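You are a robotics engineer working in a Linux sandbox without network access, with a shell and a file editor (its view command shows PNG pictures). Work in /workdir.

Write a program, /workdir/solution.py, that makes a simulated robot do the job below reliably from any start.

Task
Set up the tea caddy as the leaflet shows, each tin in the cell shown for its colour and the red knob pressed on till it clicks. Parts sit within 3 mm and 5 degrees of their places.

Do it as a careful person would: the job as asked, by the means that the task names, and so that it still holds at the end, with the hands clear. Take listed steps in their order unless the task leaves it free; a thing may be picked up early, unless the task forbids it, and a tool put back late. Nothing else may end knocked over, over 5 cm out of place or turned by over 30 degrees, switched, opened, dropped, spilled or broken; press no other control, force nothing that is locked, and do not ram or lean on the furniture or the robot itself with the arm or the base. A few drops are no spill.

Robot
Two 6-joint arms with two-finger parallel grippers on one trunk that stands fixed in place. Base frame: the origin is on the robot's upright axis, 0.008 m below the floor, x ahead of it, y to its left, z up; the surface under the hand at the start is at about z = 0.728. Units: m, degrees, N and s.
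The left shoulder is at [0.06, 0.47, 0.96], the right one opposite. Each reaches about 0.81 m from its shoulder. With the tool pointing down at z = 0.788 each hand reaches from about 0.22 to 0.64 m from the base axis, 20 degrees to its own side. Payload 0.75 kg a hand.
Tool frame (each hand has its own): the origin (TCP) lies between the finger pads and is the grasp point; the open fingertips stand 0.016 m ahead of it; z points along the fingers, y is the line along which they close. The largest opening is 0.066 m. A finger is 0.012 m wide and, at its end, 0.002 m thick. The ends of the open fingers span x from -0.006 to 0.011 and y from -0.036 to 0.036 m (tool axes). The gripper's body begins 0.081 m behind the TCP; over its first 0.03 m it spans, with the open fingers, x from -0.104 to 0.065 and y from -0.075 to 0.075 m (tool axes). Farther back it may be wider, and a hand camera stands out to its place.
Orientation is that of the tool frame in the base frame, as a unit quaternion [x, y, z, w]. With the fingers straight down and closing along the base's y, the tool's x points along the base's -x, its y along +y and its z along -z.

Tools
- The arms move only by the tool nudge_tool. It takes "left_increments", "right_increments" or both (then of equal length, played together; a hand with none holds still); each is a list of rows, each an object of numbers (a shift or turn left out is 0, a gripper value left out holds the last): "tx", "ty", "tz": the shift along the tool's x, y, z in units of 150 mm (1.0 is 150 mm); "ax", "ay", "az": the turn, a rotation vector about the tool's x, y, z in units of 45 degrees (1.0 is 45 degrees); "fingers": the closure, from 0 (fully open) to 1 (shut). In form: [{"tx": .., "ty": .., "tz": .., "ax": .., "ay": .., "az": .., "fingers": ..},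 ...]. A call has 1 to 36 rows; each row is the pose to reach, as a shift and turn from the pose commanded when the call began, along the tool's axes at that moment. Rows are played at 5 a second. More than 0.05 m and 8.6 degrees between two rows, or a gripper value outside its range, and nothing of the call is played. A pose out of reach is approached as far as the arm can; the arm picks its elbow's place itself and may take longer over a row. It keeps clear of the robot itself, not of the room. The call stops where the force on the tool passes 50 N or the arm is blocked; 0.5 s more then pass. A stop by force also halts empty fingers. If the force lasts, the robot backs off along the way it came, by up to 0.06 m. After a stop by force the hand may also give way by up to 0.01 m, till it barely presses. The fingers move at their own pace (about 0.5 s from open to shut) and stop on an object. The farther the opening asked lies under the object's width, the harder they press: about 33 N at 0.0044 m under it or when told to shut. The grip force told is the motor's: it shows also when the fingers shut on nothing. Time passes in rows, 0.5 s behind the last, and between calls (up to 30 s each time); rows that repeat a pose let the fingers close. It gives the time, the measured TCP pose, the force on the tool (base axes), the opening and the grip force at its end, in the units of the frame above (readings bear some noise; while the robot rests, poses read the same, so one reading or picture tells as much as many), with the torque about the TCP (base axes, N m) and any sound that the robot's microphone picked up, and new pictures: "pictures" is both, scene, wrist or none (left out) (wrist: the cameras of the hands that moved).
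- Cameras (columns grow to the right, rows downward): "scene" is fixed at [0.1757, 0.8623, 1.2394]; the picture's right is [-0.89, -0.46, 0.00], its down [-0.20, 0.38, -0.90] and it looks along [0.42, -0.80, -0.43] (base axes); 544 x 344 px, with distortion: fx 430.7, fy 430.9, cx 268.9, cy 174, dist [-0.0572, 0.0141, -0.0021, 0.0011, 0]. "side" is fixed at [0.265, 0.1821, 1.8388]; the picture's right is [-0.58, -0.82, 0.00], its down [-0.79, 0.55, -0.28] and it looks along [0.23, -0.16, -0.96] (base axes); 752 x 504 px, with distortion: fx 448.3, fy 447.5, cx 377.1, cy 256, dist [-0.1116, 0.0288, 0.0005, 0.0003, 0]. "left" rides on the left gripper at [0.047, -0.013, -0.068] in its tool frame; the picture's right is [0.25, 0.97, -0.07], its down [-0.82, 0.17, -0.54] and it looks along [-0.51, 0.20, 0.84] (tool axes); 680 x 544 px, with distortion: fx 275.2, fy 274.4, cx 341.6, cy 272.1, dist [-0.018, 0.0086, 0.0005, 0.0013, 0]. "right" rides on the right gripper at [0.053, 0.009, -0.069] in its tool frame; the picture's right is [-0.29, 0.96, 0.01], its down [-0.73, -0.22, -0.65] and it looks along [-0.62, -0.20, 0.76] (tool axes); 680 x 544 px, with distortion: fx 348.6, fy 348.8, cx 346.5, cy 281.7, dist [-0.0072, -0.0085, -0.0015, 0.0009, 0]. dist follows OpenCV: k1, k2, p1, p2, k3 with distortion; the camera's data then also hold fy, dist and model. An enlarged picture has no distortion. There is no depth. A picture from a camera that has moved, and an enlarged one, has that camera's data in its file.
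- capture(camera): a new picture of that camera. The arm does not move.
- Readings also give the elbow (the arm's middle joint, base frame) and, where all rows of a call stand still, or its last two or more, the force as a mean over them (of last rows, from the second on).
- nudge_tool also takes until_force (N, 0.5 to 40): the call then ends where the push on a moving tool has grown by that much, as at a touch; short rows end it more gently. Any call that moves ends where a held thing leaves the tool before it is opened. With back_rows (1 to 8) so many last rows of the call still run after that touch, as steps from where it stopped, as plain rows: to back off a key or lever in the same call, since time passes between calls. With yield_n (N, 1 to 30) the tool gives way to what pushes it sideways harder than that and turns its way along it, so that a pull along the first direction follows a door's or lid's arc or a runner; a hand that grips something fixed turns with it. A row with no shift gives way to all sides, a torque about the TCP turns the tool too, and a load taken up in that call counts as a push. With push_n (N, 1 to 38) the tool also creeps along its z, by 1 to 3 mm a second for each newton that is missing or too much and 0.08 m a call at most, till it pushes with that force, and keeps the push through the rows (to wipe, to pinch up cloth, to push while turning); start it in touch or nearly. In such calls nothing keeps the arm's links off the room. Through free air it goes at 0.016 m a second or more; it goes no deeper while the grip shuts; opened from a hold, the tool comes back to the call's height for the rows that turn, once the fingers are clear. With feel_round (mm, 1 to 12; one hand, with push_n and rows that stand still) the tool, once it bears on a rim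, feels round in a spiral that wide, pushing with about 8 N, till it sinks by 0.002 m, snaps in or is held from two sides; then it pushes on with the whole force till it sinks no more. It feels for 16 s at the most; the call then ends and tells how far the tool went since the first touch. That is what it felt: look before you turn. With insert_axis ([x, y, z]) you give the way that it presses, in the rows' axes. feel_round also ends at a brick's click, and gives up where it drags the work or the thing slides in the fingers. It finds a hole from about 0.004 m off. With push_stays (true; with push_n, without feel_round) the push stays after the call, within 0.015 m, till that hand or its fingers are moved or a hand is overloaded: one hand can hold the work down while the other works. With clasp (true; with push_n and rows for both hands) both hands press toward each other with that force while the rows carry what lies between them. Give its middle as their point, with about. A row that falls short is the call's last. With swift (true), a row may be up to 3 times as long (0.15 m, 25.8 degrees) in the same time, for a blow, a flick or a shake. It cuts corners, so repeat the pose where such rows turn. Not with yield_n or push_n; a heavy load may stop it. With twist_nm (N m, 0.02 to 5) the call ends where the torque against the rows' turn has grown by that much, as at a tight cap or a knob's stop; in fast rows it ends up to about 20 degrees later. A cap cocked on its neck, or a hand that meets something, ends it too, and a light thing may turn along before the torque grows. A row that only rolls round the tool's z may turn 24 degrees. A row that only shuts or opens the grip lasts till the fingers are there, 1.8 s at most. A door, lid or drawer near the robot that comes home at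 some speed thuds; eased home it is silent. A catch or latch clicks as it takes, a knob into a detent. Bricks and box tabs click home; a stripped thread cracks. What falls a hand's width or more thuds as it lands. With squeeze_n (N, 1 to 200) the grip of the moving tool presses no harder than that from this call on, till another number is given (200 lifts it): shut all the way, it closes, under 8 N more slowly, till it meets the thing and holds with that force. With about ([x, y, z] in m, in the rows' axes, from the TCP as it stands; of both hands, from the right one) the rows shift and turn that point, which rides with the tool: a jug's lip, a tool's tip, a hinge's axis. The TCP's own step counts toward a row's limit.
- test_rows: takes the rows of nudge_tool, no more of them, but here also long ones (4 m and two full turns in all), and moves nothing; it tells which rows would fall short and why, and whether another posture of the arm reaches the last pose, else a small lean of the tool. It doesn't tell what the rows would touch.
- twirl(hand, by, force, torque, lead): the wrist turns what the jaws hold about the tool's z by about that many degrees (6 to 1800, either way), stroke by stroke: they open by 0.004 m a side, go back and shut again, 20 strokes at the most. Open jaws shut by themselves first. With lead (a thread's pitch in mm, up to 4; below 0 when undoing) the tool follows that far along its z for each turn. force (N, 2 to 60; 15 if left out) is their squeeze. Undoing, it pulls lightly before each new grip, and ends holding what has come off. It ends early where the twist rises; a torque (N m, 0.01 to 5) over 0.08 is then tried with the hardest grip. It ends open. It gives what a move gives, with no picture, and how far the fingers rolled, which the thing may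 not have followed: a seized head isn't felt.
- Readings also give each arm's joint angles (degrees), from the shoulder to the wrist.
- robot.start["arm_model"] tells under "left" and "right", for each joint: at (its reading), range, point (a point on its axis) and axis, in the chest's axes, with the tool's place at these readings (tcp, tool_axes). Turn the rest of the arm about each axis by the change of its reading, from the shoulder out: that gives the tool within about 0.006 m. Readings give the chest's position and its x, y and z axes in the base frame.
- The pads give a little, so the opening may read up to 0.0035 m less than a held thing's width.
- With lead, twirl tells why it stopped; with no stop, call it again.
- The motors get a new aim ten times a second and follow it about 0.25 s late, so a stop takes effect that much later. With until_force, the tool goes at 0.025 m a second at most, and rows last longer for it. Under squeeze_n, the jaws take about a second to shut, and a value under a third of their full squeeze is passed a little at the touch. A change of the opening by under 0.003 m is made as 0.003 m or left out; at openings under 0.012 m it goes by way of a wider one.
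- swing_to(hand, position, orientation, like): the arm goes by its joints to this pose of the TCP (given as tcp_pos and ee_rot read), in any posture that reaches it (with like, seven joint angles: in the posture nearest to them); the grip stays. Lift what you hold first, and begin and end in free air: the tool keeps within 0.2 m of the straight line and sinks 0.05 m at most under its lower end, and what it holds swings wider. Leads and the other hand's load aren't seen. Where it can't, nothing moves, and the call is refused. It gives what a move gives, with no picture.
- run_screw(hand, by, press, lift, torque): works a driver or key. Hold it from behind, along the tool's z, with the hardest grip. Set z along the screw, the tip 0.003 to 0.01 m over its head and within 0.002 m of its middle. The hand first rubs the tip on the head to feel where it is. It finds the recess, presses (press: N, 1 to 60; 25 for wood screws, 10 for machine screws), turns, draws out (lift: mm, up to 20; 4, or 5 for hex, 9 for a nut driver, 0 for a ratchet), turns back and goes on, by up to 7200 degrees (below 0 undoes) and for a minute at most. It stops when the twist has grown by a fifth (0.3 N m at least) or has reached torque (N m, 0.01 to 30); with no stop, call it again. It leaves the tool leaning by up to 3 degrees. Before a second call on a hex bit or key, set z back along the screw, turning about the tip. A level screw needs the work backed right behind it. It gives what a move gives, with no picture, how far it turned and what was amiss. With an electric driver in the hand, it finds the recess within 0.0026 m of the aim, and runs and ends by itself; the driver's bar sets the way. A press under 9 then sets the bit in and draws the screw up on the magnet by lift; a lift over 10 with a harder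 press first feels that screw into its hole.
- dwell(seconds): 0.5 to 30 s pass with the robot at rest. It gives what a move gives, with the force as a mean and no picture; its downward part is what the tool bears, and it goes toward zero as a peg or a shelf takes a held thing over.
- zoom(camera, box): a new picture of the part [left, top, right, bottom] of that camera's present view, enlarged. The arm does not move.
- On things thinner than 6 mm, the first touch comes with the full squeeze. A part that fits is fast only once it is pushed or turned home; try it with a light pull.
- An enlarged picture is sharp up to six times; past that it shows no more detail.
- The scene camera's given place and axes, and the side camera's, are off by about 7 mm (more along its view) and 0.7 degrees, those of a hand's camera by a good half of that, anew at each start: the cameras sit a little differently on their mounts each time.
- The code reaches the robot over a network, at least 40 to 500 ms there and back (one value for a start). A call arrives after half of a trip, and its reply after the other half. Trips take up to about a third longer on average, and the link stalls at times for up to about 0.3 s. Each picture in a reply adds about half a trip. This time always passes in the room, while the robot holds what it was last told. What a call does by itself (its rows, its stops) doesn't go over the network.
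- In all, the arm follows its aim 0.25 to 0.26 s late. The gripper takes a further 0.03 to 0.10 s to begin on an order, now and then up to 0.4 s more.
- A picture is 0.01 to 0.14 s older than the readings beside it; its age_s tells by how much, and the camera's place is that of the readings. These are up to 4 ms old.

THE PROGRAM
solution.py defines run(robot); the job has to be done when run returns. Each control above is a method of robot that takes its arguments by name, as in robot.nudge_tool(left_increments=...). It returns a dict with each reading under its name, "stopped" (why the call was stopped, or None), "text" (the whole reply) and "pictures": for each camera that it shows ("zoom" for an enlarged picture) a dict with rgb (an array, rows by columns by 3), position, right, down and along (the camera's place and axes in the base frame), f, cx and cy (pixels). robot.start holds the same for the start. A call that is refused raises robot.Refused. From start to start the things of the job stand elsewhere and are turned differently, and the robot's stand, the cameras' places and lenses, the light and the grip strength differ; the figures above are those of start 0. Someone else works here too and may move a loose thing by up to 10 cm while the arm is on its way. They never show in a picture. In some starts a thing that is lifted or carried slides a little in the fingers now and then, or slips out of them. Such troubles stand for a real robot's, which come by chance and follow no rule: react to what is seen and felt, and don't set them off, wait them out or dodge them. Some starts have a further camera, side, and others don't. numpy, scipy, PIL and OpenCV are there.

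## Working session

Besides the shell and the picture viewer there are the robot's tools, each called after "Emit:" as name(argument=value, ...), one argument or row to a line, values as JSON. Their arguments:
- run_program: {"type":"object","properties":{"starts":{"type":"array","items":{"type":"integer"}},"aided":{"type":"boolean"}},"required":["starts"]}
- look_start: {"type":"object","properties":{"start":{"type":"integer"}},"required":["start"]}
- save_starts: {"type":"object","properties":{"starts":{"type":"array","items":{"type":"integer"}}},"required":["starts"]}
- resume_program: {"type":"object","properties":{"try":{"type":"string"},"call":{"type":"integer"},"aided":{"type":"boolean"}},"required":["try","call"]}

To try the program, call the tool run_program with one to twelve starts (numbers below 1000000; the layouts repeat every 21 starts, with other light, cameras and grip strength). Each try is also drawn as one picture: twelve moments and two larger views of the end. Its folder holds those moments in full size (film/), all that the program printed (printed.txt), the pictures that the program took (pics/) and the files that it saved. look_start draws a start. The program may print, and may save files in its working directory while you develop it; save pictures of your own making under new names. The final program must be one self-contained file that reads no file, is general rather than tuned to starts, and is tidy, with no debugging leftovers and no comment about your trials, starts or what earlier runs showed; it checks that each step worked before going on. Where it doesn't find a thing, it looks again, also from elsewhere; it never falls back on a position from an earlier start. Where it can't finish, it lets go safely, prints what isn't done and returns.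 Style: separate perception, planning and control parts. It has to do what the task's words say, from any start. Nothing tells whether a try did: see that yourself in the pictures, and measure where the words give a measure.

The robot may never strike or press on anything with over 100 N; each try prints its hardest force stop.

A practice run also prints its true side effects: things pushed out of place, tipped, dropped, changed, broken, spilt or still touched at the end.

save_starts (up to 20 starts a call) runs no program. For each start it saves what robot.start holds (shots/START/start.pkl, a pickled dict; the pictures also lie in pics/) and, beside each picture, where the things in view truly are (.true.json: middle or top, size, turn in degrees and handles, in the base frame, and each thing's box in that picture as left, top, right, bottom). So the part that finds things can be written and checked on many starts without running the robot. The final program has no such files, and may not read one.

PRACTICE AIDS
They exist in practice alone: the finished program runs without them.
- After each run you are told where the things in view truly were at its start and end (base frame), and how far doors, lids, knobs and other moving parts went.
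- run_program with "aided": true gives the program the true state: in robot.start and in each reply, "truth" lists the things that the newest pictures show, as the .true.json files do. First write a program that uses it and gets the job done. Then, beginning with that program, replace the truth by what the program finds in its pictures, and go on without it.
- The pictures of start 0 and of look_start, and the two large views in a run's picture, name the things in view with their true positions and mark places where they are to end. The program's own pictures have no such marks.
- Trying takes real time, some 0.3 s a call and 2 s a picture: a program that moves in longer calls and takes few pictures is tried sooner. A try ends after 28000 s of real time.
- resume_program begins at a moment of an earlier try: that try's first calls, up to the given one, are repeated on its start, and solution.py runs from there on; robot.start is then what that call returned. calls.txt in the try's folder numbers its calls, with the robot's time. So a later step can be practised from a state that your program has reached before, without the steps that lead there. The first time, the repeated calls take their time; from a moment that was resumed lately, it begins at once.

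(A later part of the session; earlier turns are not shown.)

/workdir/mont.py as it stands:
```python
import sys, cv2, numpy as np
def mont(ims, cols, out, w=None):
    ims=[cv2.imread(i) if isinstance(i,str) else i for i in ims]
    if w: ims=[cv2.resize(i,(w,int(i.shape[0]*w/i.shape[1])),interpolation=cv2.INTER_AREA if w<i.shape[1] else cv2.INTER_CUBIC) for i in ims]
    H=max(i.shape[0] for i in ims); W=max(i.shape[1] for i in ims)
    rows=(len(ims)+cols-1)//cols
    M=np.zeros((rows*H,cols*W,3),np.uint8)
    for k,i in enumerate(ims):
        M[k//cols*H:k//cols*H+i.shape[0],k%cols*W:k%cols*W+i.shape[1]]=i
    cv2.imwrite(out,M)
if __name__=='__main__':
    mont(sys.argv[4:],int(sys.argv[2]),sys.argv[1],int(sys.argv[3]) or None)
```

```bash
cd /workdir && cat src/k_job.py
```

```text
# =============================================================================
# The job
# =============================================================================

ATTEMPTS = 6


class Job(Skills):
    def __init__(self, robot):
        super().__init__(robot)
        self.shots, self.order, self.bench, self.rack_home = [], None, None, None

    # ---- getting to know the scene ----

    def survey(self):
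        """Look over the table with both hands; each further survey adds pictures from other places."""
        world, again = self.world, len(self.shots) // (2 * len(SURVEY))
        aside = 0.05 * bool(again) * turn(Z * 2.1 * again) @ X
        for arm in self.arms:
            self.rig.reset_aim(arm)
        for arm in sorted(self.arms, key=lambda a: -a.tool.p[2]):
            self.retire(arm)
        for arm in self.arms:
            for eye, target, roll, width in SURVEY:
                self.look_from(arm, eye + aside / 2, target + 2 * aside[:2], roll, width * MM)
                self.shots.append(self.eyes.shot(arm))
            self.retire(arm)
        shots = self.shots[-4 * len(SURVEY):]
        if world.caddy.lost:
            for arm in self.arms:
                calibrate_mount(arm.chain, [shot for shot in shots if shot.limb.chain is arm.chain])
            calibrate_arms([arm.chain for arm in self.arms], shots, world)
        for arm in self.arms:
            arm.place()
        readings = [order for order in (read_leaflet(shot.view, world) for shot in shots) if order]
        self.order = max(readings, key=readings.count, default=self.order)
        find_lost(Search([shot.view for shot in shots], world), world)
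        if world.missing or not self.order:
            raise Trouble(f"the {world.missing[0].name if world.missing else 'leaflet'} isn't found")
        self.shots = []

    # ---- keeping the caddy within reach ----

    def clear_bench(self):
        """Stand aside the tins and the knob where they would be too close to the caddy."""
        ghost = self.world.caddy.copy_at(self.bench)
        for _ in range(6):
            near = [b for b in self.world.small if ghost.distance(b.outside(b.shape.skin)).min() < 45 * MM]
            if near and not self.right.held:
                self.park(plan_access(self.planner, self.right, near[0], self.users_of(near[0]), [ghost]))

    def users_of(self, part):
        return self.arms if part is self.world.knob else [self.right]

    def bring_caddy(self):
        """Both hands have to reach all of the caddy from above; bring it near, and back if it gets moved."""
        caddy = self.world.caddy
        for _ in range(4):
            if self.bench is not None and np.all(np.abs(difference(self.bench, caddy.T)) < spreads(20, 9)):
                return
            self.bench = work_place(self.planner, caddy)
            self.clear_bench()
            free = [arm for arm in self.arms if not arm.held]
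            plan = len(free) == 2 and plan_carry(self.planner, caddy, self.bench)
            if plan:
                self.carry(caddy, *plan)
            elif len(free) == 2:
                move = plan_drawing_near(self.planner, caddy)
                self.slide(move.arm, caddy, move.poses[-1])
            else:
                self.slide(free[0], caddy, self.bench)

    # ---- dividers, card and tins ----

    def seat(self, x, y, z=FLOOR, yaw=0):
        return pose(turn(Z * yaw * DEG), np.array([x, y, z]) * MM * self.world.scale)

    def cell(self, k):
        return self.seat((k % 4 - 1.5) * PITCH, (0.5 - k // 4) * PITCH)

    def align(self, arm, focus, optional=()):
        """Measure where the held part and the caddy are, with both cameras."""
        self.check_hold(arm)
        views = self.eyes.views(arm) + self.eyes.views(self.rig.other(arm), focus)
        self.track_held(arm, views, {self.world.caddy: PUSHED}, optional)

    def post_watcher(self, move, focus):
        """Put the other hand's camera on the focus points, out of the way of the move."""
        crowd = move.arm.bodies + self.planner.ghost(move.arm, move.poses[-1] @ move.grip, move.target.width).bodies
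        if not self.watch(self.rig.other(move.arm), focus, crowd=crowd, ignore=[move.part]):
            raise Trouble(f"no place from which to watch the {move.part.name}")

    def leave_seated(self, move, seat, spread):
        """Let go, back off and return how far the part sits from its seat, in the seat's axes."""
        arm, part, caddy = move.arm, move.part, self.world.caddy
        self.check_hold(arm)
        self.let_go(arm, move.target.width, caddy)
        part.local = seat
        self.move_by(arm, 45 * MM * Z)
        views = self.eyes.views(arm) + self.eyes.views(self.rig.other(arm), part.outside(part.shape.vertices))
        self.eyes.track(views, {caddy: PUSHED, part: spread})
        return difference(seat, part.local)

    def insert(self, arm, seat, out, depth, lead, focus):
        """Guide the held part's leading points into an opening that lies `depth` from its seat along `out`."""
        part, caddy, rig = arm.held, self.world.caddy, self.rig

        def goal(back):
            return caddy.T @ shift(back * out) @ seat @ inverse(part.local)

        self.align(arm, focus)
        for slack in np.linspace(3, 5, 6) * MM:
            way = -caddy.T[:3, :3] @ out
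            rig.settle(arm, goal(depth + 7 * MM), 2.5 * MM, apply(part.local, lead))
            self.align(arm, focus)
            rig.settle(arm, goal(depth + 2.5 * MM), 1.1 * MM, apply(part.local, lead))
            if rig.feed(arm, goal(-0.5 * MM), way, apply(part.local, lead).mean(0)) < slack:
                rig.relax(arm)
                self.align(arm, focus, [part])
                if rig.feed(arm, goal(slack - MM), way, apply(part.local, lead).mean(0)) < slack:
                    return
        raise Trouble(f"the {part.name} doesn't go in")

    def slot_in(self, part, seat):
        """Lower a divider or the card into its grooves."""
        arm, caddy, rack = self.left, self.world.caddy, self.world.rack
        depth = RIM * MM * caddy.scale - seat[2, 3]
        hover = ((POST_TOP if part.shape is LONG else RIM) * caddy.scale + 12) * MM
        target = Station(twins(part, caddy.T @ seat), hover * Z, thickness_of(part) + 8 * MM)
        move = plan_move(self.planner, arm, part, target, 10)
        if move is None and part.parent is rack:
            self.rack_home = rack.T if self.rack_home is None else self.rack_home
            self.slide(arm, rack, nearer_rack(self.planner, arm, rack, part, target))
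        move = move or plan_move(self.planner, arm, part, target)
        if move is None:
            raise Trouble(f"no grip for the {part.name}")
        seat = inverse(caddy.T) @ move.poses[-1]
        foot = np.outer((-1, 0, 1), X) * part.shape.vertices[:, 0].max() * part.scale
        focus = apply(move.poses[-1], np.vstack([foot + (depth + rise * MM) * Z for rise in (3, 25)]))
        self.fetch(move)
        self.post_watcher(move, focus)
        self.insert(arm, seat, Z, depth, foot, focus)
        if apply(twist(self.leave_seated(move, seat, SEATED)), foot)[:, 2].max() > 2.5 * MM:
            raise Trouble(f"the {part.name} isn't down")

    def return_rack(self):
        rack = self.world.rack
        if self.rack_home is not None and norm(rack.p - self.rack_home[:3, 3]) > 25 * MM:
            self.slide(self.left, rack, self.rack_home)

    def plan_small(self, arm, part, target):
        """A move for a tin or the knob; the right hand first stands things elsewhere if that gives a better grip."""
        for bound in (20,) * 4 if part.parent else (4, 8, 12, 20, 20):
            move = plan_move(self.planner, arm, part, target, bound)
            if move:
                return move
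            giver = arm if arm.held else self.right
            self.park(giver is not arm and plan_handover(self.planner, giver, arm, part, target)
                      or plan_access(self.planner, giver, part, self.users_of(part)))
        raise Trouble(f"no grip for the {part.name}")

    def stand_in(self, tin, seat):
        """Stand a tin in its cell, and take it up again while it stands too far from the middle."""
        if all(self.lower_tin(tin, seat) > within * MM for within in (2.0, 2.1, 2.3, 2.6)):
            raise Trouble(f"the {tin.name} stands off the middle of its cell")

    def lower_tin(self, tin, seat):
        arm, caddy, rig = self.right, self.world.caddy, self.rig
        target = Station(spun(caddy.T @ seat), (TIN_HEIGHT * tin.scale + 20) * MM * Z, thickness_of(tin) + 8 * MM)
        move = self.plan_small(arm, tin, target)
        seat = inverse(caddy.T) @ move.poses[-1]
        focus = apply(move.poses[-1], corners((-18, -18, 55), (18, 18, TIN_HEIGHT)) * MM * tin.scale)
        self.fetch(move)
        self.post_watcher(move, focus)

        def goal(rise):
            return shift(rise * Z) @ caddy.T @ seat @ inverse(tin.local)

        self.align(arm, focus)
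        for rise in (target.way_out[2] - 5 * MM, RIM * MM, 7 * MM):
            rig.settle(arm, goal(rise), 2.5 * MM, tin.local[:3, 3])
        self.align(arm, focus)
        for within in np.geomspace(0.8, 2, 9) * MM:
            rig.follow({arm: arm.line(goal(2 * MM))})
            if norm(difference(shift(2 * MM * Z) @ caddy.T @ seat, tin.T)[:3] * (1, 1, 0.5)) < within:
                break
        return norm(self.leave_seated(move, seat, IN_CELL)[:2])

    def check_tins(self):
        """Placing a tin may have shifted its neighbour, and the rod will bar the way to them."""
        caddy, tins = self.world.caddy, [self.world.tins[colour] for colour in self.order]
        lids = np.array([tin.at(0, 0, TIN_HEIGHT + 2) for tin in tins])
        if not self.right.held:
            for arm in self.arms:
                self.watch(arm, lids, 0.26, 50, self.rig.other(arm).bodies)
            self.eyes.track(self.eyes.views(self.left, lids) + self.eyes.views(self.right, lids),
                            {caddy: PUSHED, **dict.fromkeys(tins, 0.5 * IN_CELL)}, tins)
        for k, tin in enumerate(tins):
            if tin.parent is not caddy or norm(difference(self.cell(k), tin.local)[:2]) > 2.5 * MM:
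                self.stand_in(tin, self.cell(k))

    # ---- the handle ----

    def lead_through(self, move, face):
        """Lead the rod's tip through the post whose near face lies at this x of the caddy."""
        caddy, tip = self.world.caddy, ROD_LENGTH * MM * self.world.scale * Z[None]
        seat = inverse(caddy.T) @ move.poses[-1]
        focus = caddy.outside(corners((face + 3, -10, HOLE - 10), (face + 40, 10, HOLE + 10)) * MM)
        self.post_watcher(move, focus)
        self.insert(move.arm, seat, X, face * MM * caddy.scale - apply(seat, tip)[0, 0], tip, focus)

    def thread_rod(self):
        """The right hand leads the rod through its post; the left takes it over and leads it through the other."""
        caddy, rod, left, right = self.world.caddy, self.world.rod, self.left, self.right
        if rod.parent is caddy:
            return
        if not left.held:
            first, second = plan_threading(self.planner, caddy, rod)
            self.fetch(first)
            self.lead_through(first, LENGTH + POST)
            rod.local = rod.local @ pose(turn(Z * yaw_of(inverse(first.poses[-1]) @ second.poses[-1])))
            above = Station([rod.T], -45 * MM * (rod.T @ second.grip)[:3, 2], second.target.width)
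            self.reach_for(left, rod, second.grip, above, self.in_hand(right))
            self.take(left, rod, second.grip)
            right.held = left.exit = None
            self.let_go(right, first.target.width)
            self.back_off(right, 45 * MM)
        move = plan_rod_home(self.planner, caddy, rod)
        seat = inverse(caddy.T) @ move.poses[-1]
        self.lead_through(move, -LENGTH)
        self.leave_seated(move, seat, THREADED)

    def touch(self, arm, part, z, facing):
        """Bring the fingertips close to the end face of the rod or the knob."""
        move, rod = plan_touch(self.planner, arm, part, z, facing), self.world.rod
        grip = inverse(part.T) @ move.poses[0] @ move.grip
        self.hover(arm, part.T @ grip, move.source.way_out, OPENING)
        self.eyes.track(self.eyes.views(arm), {self.world.caddy: PUSHED, rod: THREADED}, [rod])
        self.rig.grip({arm: move.source.width})
        self.rig.settle(arm, shift(0.1 * move.source.way_out) @ part.T @ grip, 1.5 * MM)
        return grip

    def squeeze_handle(self, goals):
        """Press knob and rod together ever harder, until the knob clicks."""
        rig, axis = self.rig, self.world.rod.T[:3, 2]
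        joints = {arm: arm.line(goal)[-1] for arm, goal in goals.items()}
        try:
            for force in (0, 2, *range(4, 29, 3)):
                rig.ease({arm: arm.pressing_aim(-force * arm.chain.side * axis, q=q) for arm, q in joints.items()})
                if rig.clicks or rig.reply["left_force"] @ axis > 33:
                    break
        finally:
            rig.relax(*self.arms)

    def fit_knob(self):
        """The left hand presses the knob on while the right one backs the rod's head."""
        rig, left, right = self.rig, self.left, self.right
        caddy, knob, rod = self.world.caddy, self.world.knob, self.world.rod
        seat = shift((ROD_LENGTH - ROD_STUB) * MM * rod.scale * Z)

        def home():
            """The rod's pose when its head lies against the post."""
            return rod.T @ shift(difference(rod.local, rod_seat(caddy))[2] * Z)

        def on_stub(back):
            return home() @ shift(back * Z) @ seat @ inverse(knob.local)

        if knob.parent is not rod:
            target = Station(spun(home() @ seat), 50 * MM * rod.T[:3, 2], thickness_of(knob) + 16 * MM, crowd=pressing_room())
            move = self.plan_small(left, knob, target)
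            seat = inverse(home()) @ move.poses[-1]
            focus = apply(move.poses[-1], corners((-14, -14, 2), (14, 14, 50)) * MM)
            self.fetch(move)
            self.post_watcher(move, focus)
            self.align(left, focus)
            rig.settle(left, on_stub(32 * MM), 2 * MM, knob.local[:3, 3])
            self.align(left, focus)
            backing = self.touch(right, rod, 0, -1)
            rig.feed(right, home() @ shift(-MM * Z) @ backing, rod.T[:3, 2], force=1.5)
            self.check_hold(left)
            self.track_held(left, self.eyes.views(left), {caddy: PUSHED, rod: THREADED}, [rod, knob], 0.3)
            rig.settle(left, on_stub(15 * MM), 0.9 * MM, knob.local[:3, 3])
            rig.clicks = 0
            self.squeeze_handle({left: on_stub(3 * MM), right: home() @ backing})
            if not rig.clicks and norm(difference(home() @ seat, knob.T)[:3]) > 7 * MM:
                raise Trouble("the knob doesn't go onto the rod")
            self.let_go(left, target.width, rod)
            knob.local = seat
        elif not rig.clicks:
            backing, pressing = self.touch(right, rod, 0, -1), self.touch(left, knob, KNOB_HEIGHT, 1)
            self.squeeze_handle({left: home() @ knob.local @ pressing, right: home() @ backing})
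        for arm in self.arms:
            self.withdraw(arm)
        if not rig.clicks:
            self.eyes.track(self.eyes.views(left), {caddy: PUSHED, knob: THREADED})
            raise Trouble("the knob hasn't clicked")

    def clear_hands(self):
        for arm in self.arms:
            self.retire(arm)

    # ---- the order of the work, and what to do about trouble ----

    def steps(self):
        """The steps in the leaflet's order: a description, the action and the part that it needs."""
        world = self.world
        shorts = sorted(world.shorts, key=lambda plate: norm(plate.p - self.left.chain.shoulder))
        plates = [(plate, self.seat((1 - k) * PITCH, 0, yaw=90)) for k, plate in enumerate(shorts)]
        plates += [(world.long, self.seat(0, 0)), (world.card, self.seat(0, POCKET, POCKET_FLOOR))]
        tins = [(world.tins[colour], self.cell(k)) for k, colour in enumerate(self.order)]
        return [*((f"slot in the {plate.name}", partial(self.slot_in, plate, seat), plate) for plate, seat in plates),
                ("put the rack back", self.return_rack, None),
                *((f"stand the {tin.name} in its cell", partial(self.stand_in, tin, seat), tin) for tin, seat in tins),
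                ("check the tins", self.check_tins, None), ("thread the rod", self.thread_rod, world.rod),
                ("press on the knob", self.fit_knob, world.knob), ("take the hands away", self.clear_hands, None)]

    def prepare(self, part):
        """Before work on a part, the hands hold nothing else and the caddy is within reach."""
        for arm in self.arms:
            if arm.held and (arm.held is not part or (part is self.world.knob and arm is self.right)):
                self.park(plan_access(self.planner, arm, arm.held, self.users_of(arm.held)))
        if part is not self.world.knob and self.left.held is not self.world.rod:
            self.bring_caddy()

    def recover(self, trouble):
        """Back out of the work and find out how things stand now."""
        for arm in sorted(self.arms, key=lambda arm: bool(arm.held)):
            self.withdraw(arm)
            if arm.held:
                self.check_hold(arm)
        if not isinstance(trouble, Unseen):
            return
        body = trouble.body
        holder = [arm for arm in self.arms if arm.held is body]
        if holder:
            self.eyes.find_in_hand(holder[0], self.eyes.views(self.left) + self.eyes.views(self.right), self.in_hand(holder[0]))
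        else:
            self.review(body)

    def attempt(self, action, part=None):
        trouble = None
        for _ in range(ATTEMPTS):
            try:
                if trouble:
                    self.recover(trouble)
                if part:
                    self.prepare(part)
                return action()
            except Trouble as new_trouble:
                trouble = new_trouble
                print(f"Trouble: {trouble}.")
        raise trouble

    def lay_down(self, arm):
        """Lower what the hand holds onto a free part of the table, and let go."""
        part, width = arm.held, min(arm.width + 20 * MM, OPENING)
        self.withdraw(arm)
        if arm is not self.left or part is not self.world.rod:
            low = part.outside(part.shape.vertices)[:, 2].min()
            for spot in free_spots(self.planner, part, [arm]):
                goal = shift(spot[:3, 3] - (*part.outside(part.shape.centre)[:2], low)) @ arm.tool.T
                if arm.chain.strain(goal) < 1 and self.planner.route(arm, shift(45 * MM * Z) @ goal):
                    self.hover(arm, goal, 45 * MM * Z)
                    self.rig.feed(arm, goal, -Z, force=2.0)
                    break
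        self.let_go(arm, width)

    def give_up(self):
        for arm in self.arms:
            with contextlib.suppress(Trouble):
                if arm.held:
                    self.lay_down(arm)
                self.retire(arm)

    def work(self):
        steps = [("find the parts and set up the caddy", self.survey, None)]
        try:
            self.attempt(self.survey)
            steps = self.steps()
            while steps:
                self.attempt(*steps[0][1:])
                steps.pop(0)
            print("The caddy is set up, and the knob has clicked.")
        except Trouble as trouble:
            self.give_up()
            print(f"Stopped because {trouble}. Not done: {', '.join(name for name, _, _ in steps)}.")


def run(robot):
    Job(robot).work()
```

```bash
cd /workdir && cat dev/live.py dev/hooks.py build.py dev/ed.py; ls runs | tail -12; ls runs/027_start13 | head -50
```

```text
from hooks import *
for n in ['survey','carry','slot_in','stand_in','park','slide','watch','thread_rod','fit_knob','touch','take','let_go','review','recover','check_tins','squeeze_handle','give_up']: announce(n)
def where(e): return '<'.join(f.name for f in traceback.extract_tb(e.__traceback__)[::-1] if 'sol.py' in f.filename and f.name!='attempt')
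_ca=sol.calibrate_arms
def ca(chains,shots,w): pickle.dump((shots,),open('shots.pkl','wb')); return _ca(chains,shots,w)
sol.calibrate_arms=ca
def pr(s):
    e=sys.exc_info()[1]; s=f'{G.n} {s[:110]} '+(where(e)[:45] if e and s[0]=='T' else ''); log('PRINT',s); print(s.replace("isn't where it was expected","unseen").replace('Trouble: the','').replace('Trouble: ',''),end='| ')
sol.print=pr
def a_gone(eyes,r,c,views,bodies,update=False):
    if r or update: log('  gone',[b.name for b in r],'of',len(bodies))
    if (r or update) and G.pics and views: pickle.dump((views,bodies,eyes.world),open(f'gone_{G.n:04d}.pkl','wb')); mont([draw(x,bodies=eyes.world.known) for x in views],min(len(views),3),f'gone_{G.n:04d}.jpg')
wrapm(Eyes,'gone',a_gone)
wrapm(Search,'accept',lambda s,r,c,b:log('  found',b.name,v(b.p/MM),v(rotvec(b.T[:3,:3])/DEG)))
wrapm(Job,'leave_seated',lambda j,r,c,m,*a:log('SEATED',m.part.name,v(r/U)))
def run(robot):
    P,job,step=begin(robot); mock=type(robot).__name__=='Mock'
    try:
        if step==0: job.attempt(job.survey)
        if step<=1: job.plan=[(n,getattr(a,'func',a).__name__,getattr(a,'args',()),p) for n,a,p in job.steps()]
        for k in range(max(step,1),len(job.plan)+1):
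            if not mock and k>step: job.rig._call(P.dwell,seconds=.5); checkpoint(job,k)
            n,a,args,p=job.plan[k-1]; job.attempt(partial(getattr(job,a),*args),p)
        print('DONE',G.n,end=' ')
    except Trouble as e: print('GAVE UP',end=' '); job.give_up()
    except Exception as e: log(traceback.format_exc()); print('CRASH',traceback.format_exc()[-400:])
    if not mock: pickle.dump(job.world,open('world.pkl','wb'))
import sys,pickle,glob,time,traceback,functools
import sol; from truthy import *
sys.path.insert(0,'/workdir'); from mont import mont
np.set_printoptions(suppress=True,linewidth=200,precision=1)
_l=open('/workdir/dev/lib.py').read(); exec(_l[_l.index('def draw'):])
class G: forces=[]; n=0; t=0; log=None; truth=None; pics=True; dump=False; job=None
def log(*a): print(f'{G.n} {G.t:.0f}s',*a,file=G.log,flush=True)
def v(x): return '['+' '.join(f'{k:.1f}' for k in x)+']'
U=spreads(1,1)
class Proxy:
    def __init__(s,r): s.r=r; s.start=r.start; s.Refused=r.Refused
    def __getattr__(s,k):
        if k.startswith('__'): raise AttributeError(k)
        def f(**kw):
            G.n+=1; r=getattr(s.r,k)(**kw); G.t=r.get('time',G.t)
            if r.get('truth'): G.truth=r['truth']
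            odd=[l for l in r.get('text','').split('\n') if l and not l.startswith(('left_','right_','time','chest','truth')) and 'allow a turn' not in l]
            if odd and k in('nudge_tool','swing_to','dwell'): log('!!',str(odd)[:300])
            return r
        return f
    def __reduce__(s): return (int,())
def wrapm(cls,name,after=None,before=None):
    f=getattr(cls,name)
    @functools.wraps(f)
    def g(self,*a,**k):
        c=before(self,*a,**k) if before else None
        r=f(self,*a,**k)
        if after: after(self,r,c,*a,**k)
        return r
    setattr(cls,name,g)
def a_play(rig,r,c,aims,widths=None,**k):
    who=[f.name for f in traceback.extract_stack()[:-2] if f.name not in('g','follow')][-1]
    for a in aims: log('   .',who,a.name[0],len(aims[a]),v(a.tool.p/MM),'over',v((a.chain.forward(a.aim)-a.chain.forward(a.neutral(a.q)))[:3,3]/MM),'w',round(a.width/MM,1),'F',v(rig.reply[a.name+'_force']))
wrapm(Rig,'play',a_play)
def a_settle(rig,r,n,arm,goal,within=0,points=PINCH,*a,**k): log('  settle',G.n-n,v(np.reshape(apply(arm.tool.T,points)-apply(goal,points),(-1,3)).mean(0)/MM),v(difference(goal,arm.tool.T)[3:]/DEG))
wrapm(Rig,'settle',a_settle,lambda *a,**k:G.n)
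def a_feed(rig,r,n,arm,goal,way,point=PINCH,*a,**k): log('  feed',G.n-n,v((apply(arm.tool.T,point)-apply(goal,point))/MM))
wrapm(Rig,'feed',a_feed,lambda *a,**k:G.n)
def a_fit(eyes,fit,c,views,loose,*a,**k):
    who=[f.name for f in traceback.extract_stack()[:-2] if f.name not in('g','track')][-1]
    log('  fit',who,*[f'| {f.name} {"%d %.2f"%fit.support(f) if f in loose else ""} {v(difference(s,f.local)/U)}' for f,s in zip(fit.frames,fit.starts)])
    if G.dump or G.pics and min(fit.support(b)[1] for b in loose)<.4 and who!='find_in_hand': pickle.dump((views,list(loose),eyes.world),open(f'dump_{G.n:04d}.pkl','wb'))
    if G.pics: mont([draw(x,fit) for x in views],min(len(views),3),f'fit_{G.n:04d}.jpg')
wrapm(Eyes,'fit',a_fit)
def announce(name):
    def before(job,*a,**k): log(name.upper(),*[x.name for x in a if hasattr(x,'name')])
    wrapm(Job,name,None,before)
def checkpoint(job,step):
    pickle.dump((job,step,G.n),open(f'ck_{G.t:.1f}_{G.n}.pkl','wb')); log('CHECKPOINT',step)
def begin(robot):
    G.log=open('log.txt','w'); P=Proxy(robot); step=0
    if type(robot).__name__=='Mock': G.job=robot.job; G.job.rig.robot=P; G.n=0; return P,G.job,1
    if robot.start.get('time',1)>0:
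        for f in sorted(glob.glob(f'/workdir/runs/*/ck_{robot.start["time"]:.1f}_*.pkl'))[::-1]:
            job,step,G.n=pickle.load(open(f,'rb'))
            if norm(np.subtract(job.rig.reply['left_tcp_pos'],robot.start['left_tcp_pos']))<.002: break
        job.rig.robot=job.eyes.robot=P; job.world.trunk.shape=TRUNK
        for b in job.world.things:
            b.shape={'caddy':CADDY,'knob':KNOB,'rod':ROD,'card':CARD,'short divider':SHORT,'long divider':LONG,'rack':RACK,"rod's rest":REST}.get(b.name,TIN)
    else: job=Job(P)
    G.job=job; return P,job,step

import copyreg
_S={id(getattr(sol,n)):n for n in 'CADDY KNOB ROD CARD SHORT LONG RACK REST TIN TRUNK'.split()}
def _shape(n): return getattr(sol,n)
def _red(s): return (_shape,(_S[id(s)],)) if id(s) in _S else object.__reduce_ex__(s,2)
for _c in(Blocks,Turned): copyreg.pickle(_c,_red)
import glob,sys
s=''.join(open(f).read() for f in sorted(glob.glob('/workdir/src/*.py')))
open('/workdir/dev/sol.py','w').write(s); compile(s,'sol','exec')
if sys.argv[1:]==['final']: open('/workdir/solution.py','w').write(s)
else: open('/workdir/solution.py','w').write("import sys; sys.path.insert(0,'/workdir/dev')\nfrom live import run\n")
print(len(s.splitlines()),'lines')
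import glob
def _f(f,a):
    f='/workdir/'+f
    if a not in open(f).read():
        c=[g for g in glob.glob('/workdir/src/*.py') if a in open(g).read()]
        if len(c)==1 and 'src/' in f: return c[0]
        print('!! NOT FOUND',f,repr(a[:70])); return None
    return f
def sub(f,a,b,n=1):
    f=_f(f,a)
    if f: s=open(f).read(); open(f,'w').write(s.replace(a,b) if n==0 else s.replace(a,b,n))
def cut(f,a,b,new=''):
    f=_f(f,a)
    if f:
        s=open(f).read(); i=s.index(a); j=len(s) if b is None else s.find(b,i)
        if j<0: print('!! END NOT FOUND',f,repr(b[:70])); open('/tmp/lost_edit.txt','w').write(new)
        else: open(f,'w').write(s[:i]+new+s[j:])
def app(f,s): open('/workdir/'+f,'a').write(s)
024_start7
025_start7
026_start1
026_start11
026_start13
026_start17
026_start4
026_start7
027_start1
027_start13
027_start17
027_start4
calls.txt
ck_183.1_114.pkl
ck_226.7_148.pkl
ck_273.2_183.pkl
ck_338.3_222.pkl
ck_407.7_277.pkl
ck_408.9_278.pkl
ck_454.7_306.pkl
ck_502.5_337.pkl
ck_585.0_396.pkl
ck_639.5_427.pkl
ck_70.0_35.pkl
ck_728.8_480.pkl
film
film.png
fit_0037.jpg
fit_0045.jpg
fit_0048.jpg
fit_0050.jpg
fit_0071.jpg
fit_0073.jpg
fit_0076.jpg
fit_0084.jpg
fit_0088.jpg
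fit_0107.jpg
fit_0113.jpg
fit_0117.jpg
fit_0119.jpg
fit_0127.jpg
fit_0131.jpg
fit_0141.jpg
fit_0147.jpg
fit_0151.jpg
fit_0154.jpg
fit_0161.jpg
fit_0165.jpg
fit_0176.jpg
fit_0182.jpg
fit_0186.jpg
fit_0188.jpg
fit_0197.jpg
fit_0201.jpg
fit_0216.jpg
fit_0221.jpg
fit_0225.jpg
fit_0228.jpg
fit_0239.jpg
fit_0241.jpg
fit_0246.jpg
fit_0254.jpg
```

```bash
cd /workdir && cat dev/mock.py dev/truthy.py dev/mockall.sh dev/t15.py dev/mont.py
```

```text
import os,sys,time
os.makedirs('/tmp/mock'+sys.argv[1],exist_ok=True); os.chdir('/tmp/mock'+sys.argv[1])
import live; from hooks import *
Eyes.views=lambda *a,**k:[]; Eyes.track=lambda *a,**k:[]; Eyes.gone=lambda *a,**k:[]; G.pics=False; sol.ATTEMPTS=1
class Mock:
    class Refused(Exception): pass
    def __init__(s,st):
        s.job=offline(st); s.start=s.job.rig.reply; s.t=0
        s.cmd={a.name:a.chain.forward(a.aim) for a in s.job.arms}; s.w={a.name:.066 for a in s.job.arms}; s.q={a.name:a.q for a in s.job.arms}
    def reply(s):
        r=dict(stopped=None,text='',time=s.t)
        for a in s.job.arms:
            n=a.name; aim=a.chain.solve(s.cmd[n]); aim=aim+DROOP*a.chain.levers(aim); q=s.q[n]=np.clip(s.q[n],aim-FRICTION,aim+FRICTION); T=a.chain.forward(q)
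            j=np.zeros(7); j[MOVING_JOINTS]=q*a.chain.signs/DEG
            r.update({n+'_joint angles':j,n+'_tcp_pos':T[:3,3],n+'_ee_rot':Rotation.from_matrix(T[:3,:3]).as_quat(),n+'_gripper_width':s.w[n],n+'_force':[0,0,0],n+'_wrist_torque':[0,0,0]})
        return r
    def dwell(s,seconds): return s.reply()
    def swing_to(s,hand,position,orientation,like): s.cmd[hand]=pose(Rotation.from_quat(orientation).as_matrix(),position); return s.reply()
    def nudge_tool(s,**k):
        for a in s.job.arms:
            rows=k.get(a.name+'_increments')
            if rows:
                Ts=[pose()]+[twist(np.array([r.get(c,0) for c in'tx ty tz ax ay az'.split()])*np.repeat([.15,45*DEG],3)) for r in rows]
                for A,B in zip(Ts,Ts[1:]): d=difference(A,B); assert norm(d[:3])<.05 and norm(d[3:])<8.6*DEG,d
                s.cmd[a.name]=s.cmd[a.name]@Ts[-1]; n=len(rows)
                if 'fingers' in rows[-1]:
                    p=apply(a.tool.T,PINCH)[None]; near=[b for b in s.job.world.things if b.distance(p)[0]<.002]
                    s.w[a.name]=max([(1-rows[-1]['fingers'])*.066]+[(.01 if abs(a.tool.T[:3,1]@b.T[:3,0])>.5 else .044*b.scale) if b.shape is CADDY else thickness_of(b) for b in near[:1]])
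        s.t+=n*.2+.8; return s.reply()
def sq(job,goals):
    ax=job.world.rod.T[:3,2]; job.rig.clicks=1
    for a,g in goals.items():
        q=a.line(g)[-1]; L=Limb(a.chain,a.pressing_aim(-22*a.chain.side*ax,q=q),a.width); print(a.name[0],'%.0f'%(Obstacles([job.world.trunk],0).gap(L.outer,.09)/MM),'lean %.0f'%(np.arccos(abs(g[:3,2]@ax))/DEG),end=' ')
Job.squeeze_handle=sq
for st in map(int,sys.argv[1:]):
    t=time.time(); m=Mock(st); print('##',st,end=' '); live.run(m); print(f'sim {m.t:.0f}s calls {G.n} cpu {time.time()-t:.0f}s',flush=True)
import sol; from sol import *
NAMES=dict(assam='red',rooibos='orange',chamomile='yellow',green='green',mint='teal',berry='purple',jasmine='white',chai='black')
def truth(r,n): return [t for t in r['truth'] if t['name']==n]
def tscale(S): return truth(S,'caddy handle')[0]['size'][2]/.329
def tcaddy(S):
    t=truth(S,'tea caddy')[0]; return pose(turn(Z*t['yaw']*DEG),[*t['centre'][:2],t['foot_top_z'][0]])@shift([0,-.005,0])
def fill(w,S):
    s=w.caddy.scale=tscale(S); w.caddy.put(tcaddy(S)); w.measure(); shorts=list(w.shorts)
    for t in S['truth']:
        n=t['name']; T=pose(turn(Z*t['yaw']*DEG),[*t['centre'][:2],t['foot_top_z'][0]])
        if 'tin' in n: w.tins[NAMES[n.split()[0]]].put(T)
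        if 'knob' in n: w.knob.put(T)
        if 'short' in n: shorts.pop().put(T)
        if 'long' in n: w.long.put(T); w.rack.put(T@shift([0,-.04*s,-.008*s]))
        if 'card' in n: w.card.put(T)
        if n=='caddy handle':
            a=(t['yaw']+90)%180+(0 if t['tilt']==90 else 7.5)
            w.rod.put(pose(turn(Z*a*DEG)@turn(Y*t['tilt']*DEG),t['centre'])@shift([0,0,-ROD_LENGTH/2*MM*s]))
            w.rest.put(pose(turn(Z*a*DEG),[*t['centre'][:2],w.table]))
    for b in w.plates: b.put(b.T,w.rack)
    for b in w.things: b.lost=False
    return w
def saved(start):
    import pickle,json,glob
    S=pickle.load(open(f'/workdir/shots/{start}/start.pkl','rb')); tr={}
    for f in glob.glob(f'/workdir/shots/{start}/**/*.true.json',recursive=True):
        J=json.load(open(f))
        for t in (J if isinstance(J,list) else J['things']): tr[t['name']+str(t['centre'])]=t
    S['truth']=list(tr.values()); return S
def offline(start):
    S=saved(start); job=Job(type('R',(),dict(start=S))); fill(job.world,S); job.order='orange purple white black red green yellow teal'.split(); return job
cd /workdir/dev; python3 mock.py 0 1 2 3 4 5 6 7 8 9 > /tmp/m1.txt 2>&1 & python3 mock.py 10 11 12 13 14 15 16 17 18 19 > /tmp/m2.txt 2>&1; wait; cat /tmp/m1.txt /tmp/m2.txt | sed -E 's/([a-z ]{4,6} [0-9]+ \[[^]]*\]; )*([a-z ]{4,6} [0-9]+) \[[^]]*\];/\2/'
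import sys,pickle,time; from truthy import *
def v(x): return '['+' '.join(f'{k:.1f}' for k in x)+']'
U=spreads(1,1)
def test(f):
    shots=pickle.load(open(f,'rb'))[0]; st=int(f.split('start')[-1].split('/')[0]) if 'runs' in f else int(f.split('/')[-1][:-4]); tw=fill(World(),saved(st%21))
    t0=time.time(); chains=list({s.limb.chain.name:s.limb.chain for s in shots}.values())
    for c in chains: c.offsets=c.sag=np.zeros(6)
    w=World(); calibrate_arms(chains,shots,w); print('##',st,v(difference(tw.caddy.T,w.caddy.T)/U),'%.3f %.3f'%(w.scale,tw.scale),'%.1fs'%(time.time()-t0),end=' ')
    find_lost(Search([s.view for s in shots],w),w); A=tw.caddy.T@inverse(w.caddy.T)
    for b in w.things[1:]:
        e=min(norm(apply(A,b.p)-t.p) for t in tw.things if t.name==b.name)/MM
        if b.lost or e>5: print(b.name,'LOST' if b.lost else '%.0f'%e,end='; ')
    print('%.1fs'%(time.time()-t0),end=' ')
    R=[read_leaflet(s.view,w) for s in shots]; print({''.join(c[0] for c in r):R.count(r) for r in R if r},'%.1fs'%(time.time()-t0))
    return shots,w
if __name__=='__main__':
  for st in sys.argv[1:]: test(st)cat: dev/mont.py: No such file or directory
```

```bash
cd /workdir && grep -n -B8 -A6 "left the tool" runs/027_start13/log.txt | cut -c1-260 | head -70
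```

```text
484-432 650s   settle 1 [-0.9 -0.1 1.0] [-0.0 0.0 -0.1]
485-433 650s   fit reach_for | red tin 60 0.80 [0.0 -0.1 0.0 0.0 0.0 0.0] | hand  [0.0 0.1 0.1 0.0 -0.0 0.0]
486-434 651s    . settle r 2 [522.6 -405.7 790.1] over [0.1 3.0 -3.1] w 66.0 F [-4.1 -1.0 0.1]
487-434 651s   settle 1 [0.4 0.7 -0.4] [-0.0 0.1 -0.0]
488-434 651s TAKE right red tin
489-435 653s    . grip r 2 [523.0 -405.2 790.1] over [-0.3 2.5 -3.1] w 47.3 F [-1.8 -0.7 4.8]
490-436 655s    . move_by r 7 [522.3 -404.6 834.2] over [4.1 2.3 11.1] w 47.3 F [0.1 -0.5 -2.9]
491-437 660s    . travel l 24 [337.4 334.3 1066.3] over [-2.8 1.3 0.2] w 66.0 F [2.8 -0.4 0.7]
492:438 663s !! ['heard: thud', 'stopped in row 7 (right hand): the held thing left the tool; the commanded pose is now the measured one']
493:439 664s PRINT 439 Trouble: stopped in row 7 (right hand): the held thing left the tool; the commanded pose is now the measured o play<follow<travel<hover<fetch<lower_tin<<gen
494-439 664s RECOVER
495-439 664s PRINT 439 Trouble: the red tin isn't where it was expected. check_hold<recover
496-439 664s RECOVER
497-439 664s REVIEW red tin
498-440 665s    . travel l 2 [339.3 332.9 1058.5] over [-1.5 1.6 -2.1] w 66.0 F [-1.1 1.0 0.8]
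499-440 665s WATCH right
--
554-489 745s    . settle r 2 [692.2 -279.4 787.4] over [0.4 -2.9 -7.0] w 66.0 F [-4.2 -1.6 0.5]
555-490 746s    . settle r 2 [695.7 -277.1 791.9] over [5.4 -2.6 14.0] w 66.0 F [-0.6 0.1 -2.0]
556-491 748s    . settle r 2 [693.4 -278.4 788.3] over [2.6 -3.0 10.1] w 66.0 F [3.6 0.6 -2.1]
557-492 749s    . settle r 2 [696.5 -278.2 795.7] over [4.1 -2.1 9.9] w 66.0 F [-1.4 -0.5 -1.5]
558-492 749s   settle 6 [2.1 1.1 4.8] [-0.1 -0.4 0.3]
559-492 749s TAKE right green tin
560-493 751s    . grip r 2 [696.7 -278.3 795.8] over [3.9 -2.0 9.8] w 46.6 F [1.4 0.6 0.0]
561-494 753s    . move_by r 7 [695.0 -277.9 830.5] over [5.6 -2.3 18.6] w 46.6 F [1.0 0.8 -2.6]
562:495 755s !! ['stopped in row 6 (right hand): the held thing left the tool; the commanded pose is now the measured one']
563:496 756s PRINT 496 Trouble: stopped in row 6 (right hand): the held thing left the tool; the commanded pose is now the measured o play<follow<travel<hover<fetch<lower_tin<<gen
564-496 756s RECOVER
565-496 756s PRINT 496 Trouble: the green tin isn't where it was expected. check_hold<recover
566-496 756s RECOVER
567-496 756s REVIEW green tin
568-497 759s    . travel l 11 [341.5 331.2 1061.9] over [-1.8 3.0 1.9] w 66.0 F [-2.5 1.4 -2.1]
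569-497 759s WATCH right
```

```bash
cd /workdir && grep -n -B8 -A6 "left the tool" runs/027_start4/log.txt | cut -c1-260 | head -30; grep -l "left the tool" runs/*/log.txt; grep -h '!!' runs/02[4-7]*/log.txt | cut -d'!' -f3 | cut -c1-150 | sort | uniq -c | sort -rn | head -20
```

```text
918-805 1116s    . settle r 2 [259.8 -74.5 825.9] over [3.9 2.3 6.4] w 57.8 F [-0.5 1.9 -1.5]
919-806 1117s    . settle r 2 [259.9 -75.6 822.3] over [2.6 0.4 -2.5] w 57.8 F [-1.2 -3.5 0.1]
920-806 1117s   settle 3 [-0.3 -0.7 -1.5] [0.2 -0.1 -0.4]
921-807 1117s   fit reach_for | teal tin 51 0.85 [-0.3 -0.4 -0.1 0.0 0.0 0.0] | hand  [-0.2 0.3 -0.4 0.0 -0.1 0.0]
922-808 1119s    . settle r 2 [259.7 -75.8 823.8] over [1.9 -0.8 3.9] w 57.8 F [2.1 3.1 -1.3]
923-808 1119s   settle 1 [-0.0 -0.8 0.1] [0.3 0.0 -0.2]
924-808 1119s TAKE right teal tin
925-809 1120s    . grip r 2 [259.7 -76.4 824.0] over [2.0 -0.2 3.8] w 49.0 F [0.1 1.1 0.6]
926:810 1122s !! ['stopped in row 7 (right hand): the held thing left the tool; the commanded pose is now the measured one']
927:811 1123s PRINT 811 Trouble: stopped in row 7 (right hand): the held thing left the tool; the commanded pose is now the measured o play<follow<move_by<withdraw<fetch<lower_tin<
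928-811 1123s RECOVER
929-811 1123s PRINT 811 Trouble: the teal tin isn't where it was expected. check_hold<recover
930-811 1123s RECOVER
931-811 1123s REVIEW teal tin
932-812 1130s    . travel l 30 [337.8 334.5 1069.2] over [-2.0 0.7 -4.3] w 66.0 F [3.2 -1.5 1.7]
933-812 1130s WATCH right
runs/027_start13/log.txt
runs/027_start4/log.txt
      3  ['heard: snap']
      1  ['stopped in row 7 (right hand): the held thing left the tool; the commanded pose is now the measured one']
      1  ['stopped in row 6 (right hand): the held thing left the tool; the commanded pose is now the measured one']
      1  ['heard: thud', 'stopped in row 7 (right hand): the held thing left the tool; the commanded pose is now the measured one']
```

```bash
cd /workdir && ls runs/027_start13 | grep -v -E "^(fit_|ck_)"; sed -n 436,441p runs/027_start13/calls.txt | cut -c1-300; sed -n 499,512p runs/027_start13/log.txt | cut -c1-220; sed -n 569,600p runs/027_start13/log.txt | cut -c1-220
```

```text
calls.txt
film
film.png
gone_0446.jpg
gone_0446.pkl
gone_0503.jpg
gone_0503.pkl
log.txt
pics
printed.txt
shots.pkl
solution.py
world.pkl
436 655.0 s nudge_tool
437 660.5 s nudge_tool
438 663.3 s nudge_tool
439 664.2 s swing_to
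440 665.3 s nudge_tool
441 667.2 s nudge_tool
440 665s WATCH right
441 667s    . travel r 5 [483.8 -296.2 1002.3] over [1.0 -0.9 -2.8] w 66.0 F [-4.9 -3.0 -1.6]
442 667s WATCH right
443 670s    . travel r 11 [452.4 -485.1 1008.0] over [-1.9 1.2 2.7] w 66.0 F [3.8 -1.1 0.5]
444 670s WATCH right
445 676s    . travel r 19 [539.1 -504.4 1007.8] over [2.3 2.4 -2.4] w 66.0 F [-5.7 1.2 -2.1]
446 676s   gone [] of 1
446 676s   found red tin [560.7 -521.2 733.5] [-84.4 58.1 84.4]
446 676s STAND_IN red tin
448 686s    . travel r 39 [530.9 -450.4 787.5] over [-2.2 1.2 -5.2] w 66.0 F [0.7 -0.5 0.9]
449 686s   fit reach_for | red tin 14 0.80 [-0.1 -1.7 4.3 -0.3 0.3 0.0] | hand  [-0.3 0.2 0.4 -0.0 -0.1 -0.0]
450 687s    . settle r 2 [529.2 -445.9 788.4] over [1.3 2.6 6.7] w 66.0 F [3.3 1.2 -2.0]
450 687s   settle 1 [-1.4 0.0 -1.1] [0.2 0.3 0.0]
451 690s    . settle r 9 [530.5 -445.4 744.4] over [1.7 2.5 -2.8] w 66.0 F [-1.8 -0.8 2.3]
497 759s WATCH right
498 760s    . travel r 5 [589.1 -286.9 1011.9] over [-1.0 -2.7 5.5] w 65.6 F [6.6 1.3 -0.2]
499 760s WATCH right
500 764s    . travel r 13 [637.1 -398.8 991.2] over [0.1 -1.3 -7.1] w 65.6 F [-0.8 -0.3 0.4]
501 764s WATCH right
502 768s    . travel r 11 [569.0 -195.0 1070.7] over [-1.4 -0.3 10.5] w 65.6 F [2.2 0.7 -0.6]
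503 768s   gone [] of 2
503 768s   found green tin [697.0 -246.1 732.6] [-73.5 66.6 73.4]
503 768s STAND_IN green tin
503 768s PARK
504 772s    . travel r 15 [633.0 -249.7 838.0] over [2.2 -2.8 -6.1] w 65.6 F [-6.7 -1.8 0.0]
505 772s   fit reach_for | teal tin 57 0.78 [-2.0 0.7 0.5 0.0 -0.0 0.0] | hand  [-0.1 -0.1 0.6 0.0 0.0 -0.0]
505 772s   settle 0 [2.2 0.2 1.0] [0.1 -0.0 0.1]
506 775s    . settle r 9 [631.0 -249.8 791.5] over [-2.1 -4.9 -10.6] w 65.6 F [0.3 0.6 1.5]
506 775s   settle 1 [-0.1 0.2 0.0] [-0.2 0.1 -0.2]
507 775s   fit reach_for | teal tin 45 0.84 [-0.1 0.1 -0.1 0.0 -0.0 -0.0] | hand  [-0.1 -0.0 -0.3 0.1 0.0 -0.0]
507 775s   settle 0 [0.1 0.1 0.5] [-0.1 0.1 -0.2]
507 775s TAKE right teal tin
508 777s    . grip r 2 [631.3 -250.1 791.4] over [-2.4 -4.6 -10.1] w 46.9 F [-0.7 -0.4 5.6]
509 779s    . move_by r 7 [630.4 -251.4 829.5] over [5.1 -1.1 17.2] w 46.9 F [0.4 0.0 -4.2]
510 781s    . travel r 7 [599.8 -421.2 836.0] over [0.4 -1.5 8.9] w 46.9 F [5.0 0.3 -2.0]
511 781s   fit track_held | teal tin 47 0.86 [0.4 0.1 -0.1 -0.0 0.0 -0.0] | hand  [0.0 0.0 0.0 0.0 0.0 0.0]
512 784s    . settle r 8 [598.7 -420.8 798.2] over [-2.8 2.8 -8.1] w 46.9 F [0.2 0.4 -0.4]
512 784s   settle 1 [-1.0 -0.7 0.4] [0.1 0.1 -0.3]
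513 785s    . feed r 2 [598.9 -419.9 792.6] over [2.0 3.0 -2.2] w 46.9 F [-4.8 -0.4 0.4]
514 786s    . feed r 2 [600.5 -419.8 792.2] over [-3.9 1.9 -10.5] w 46.9 F [-1.3 0.8 3.3]
515 787s    . feed r 2 [600.5 -419.8 792.2] over [-3.9 -0.0 -7.0] w 46.9 F [1.7 -1.1 3.1]
515 787s   feed 3 [0.8 0.4 2.4]
516 788s    . ease r 2 [600.6 -419.6 792.2] over [1.2 0.2 2.4] w 46.9 F [1.4 0.2 -2.4]
516 788s LET_GO right
517 790s    . grip r 2 [600.3 -419.5 792.2] over [1.5 0.1 2.5] w 66.0 F [0.2 -0.3 -1.6]
519 793s    . move_by r 7 [601.5 -420.2 838.7] over [3.5 1.6 11.1] w 66.0 F [1.2 1.1 -2.1]
```

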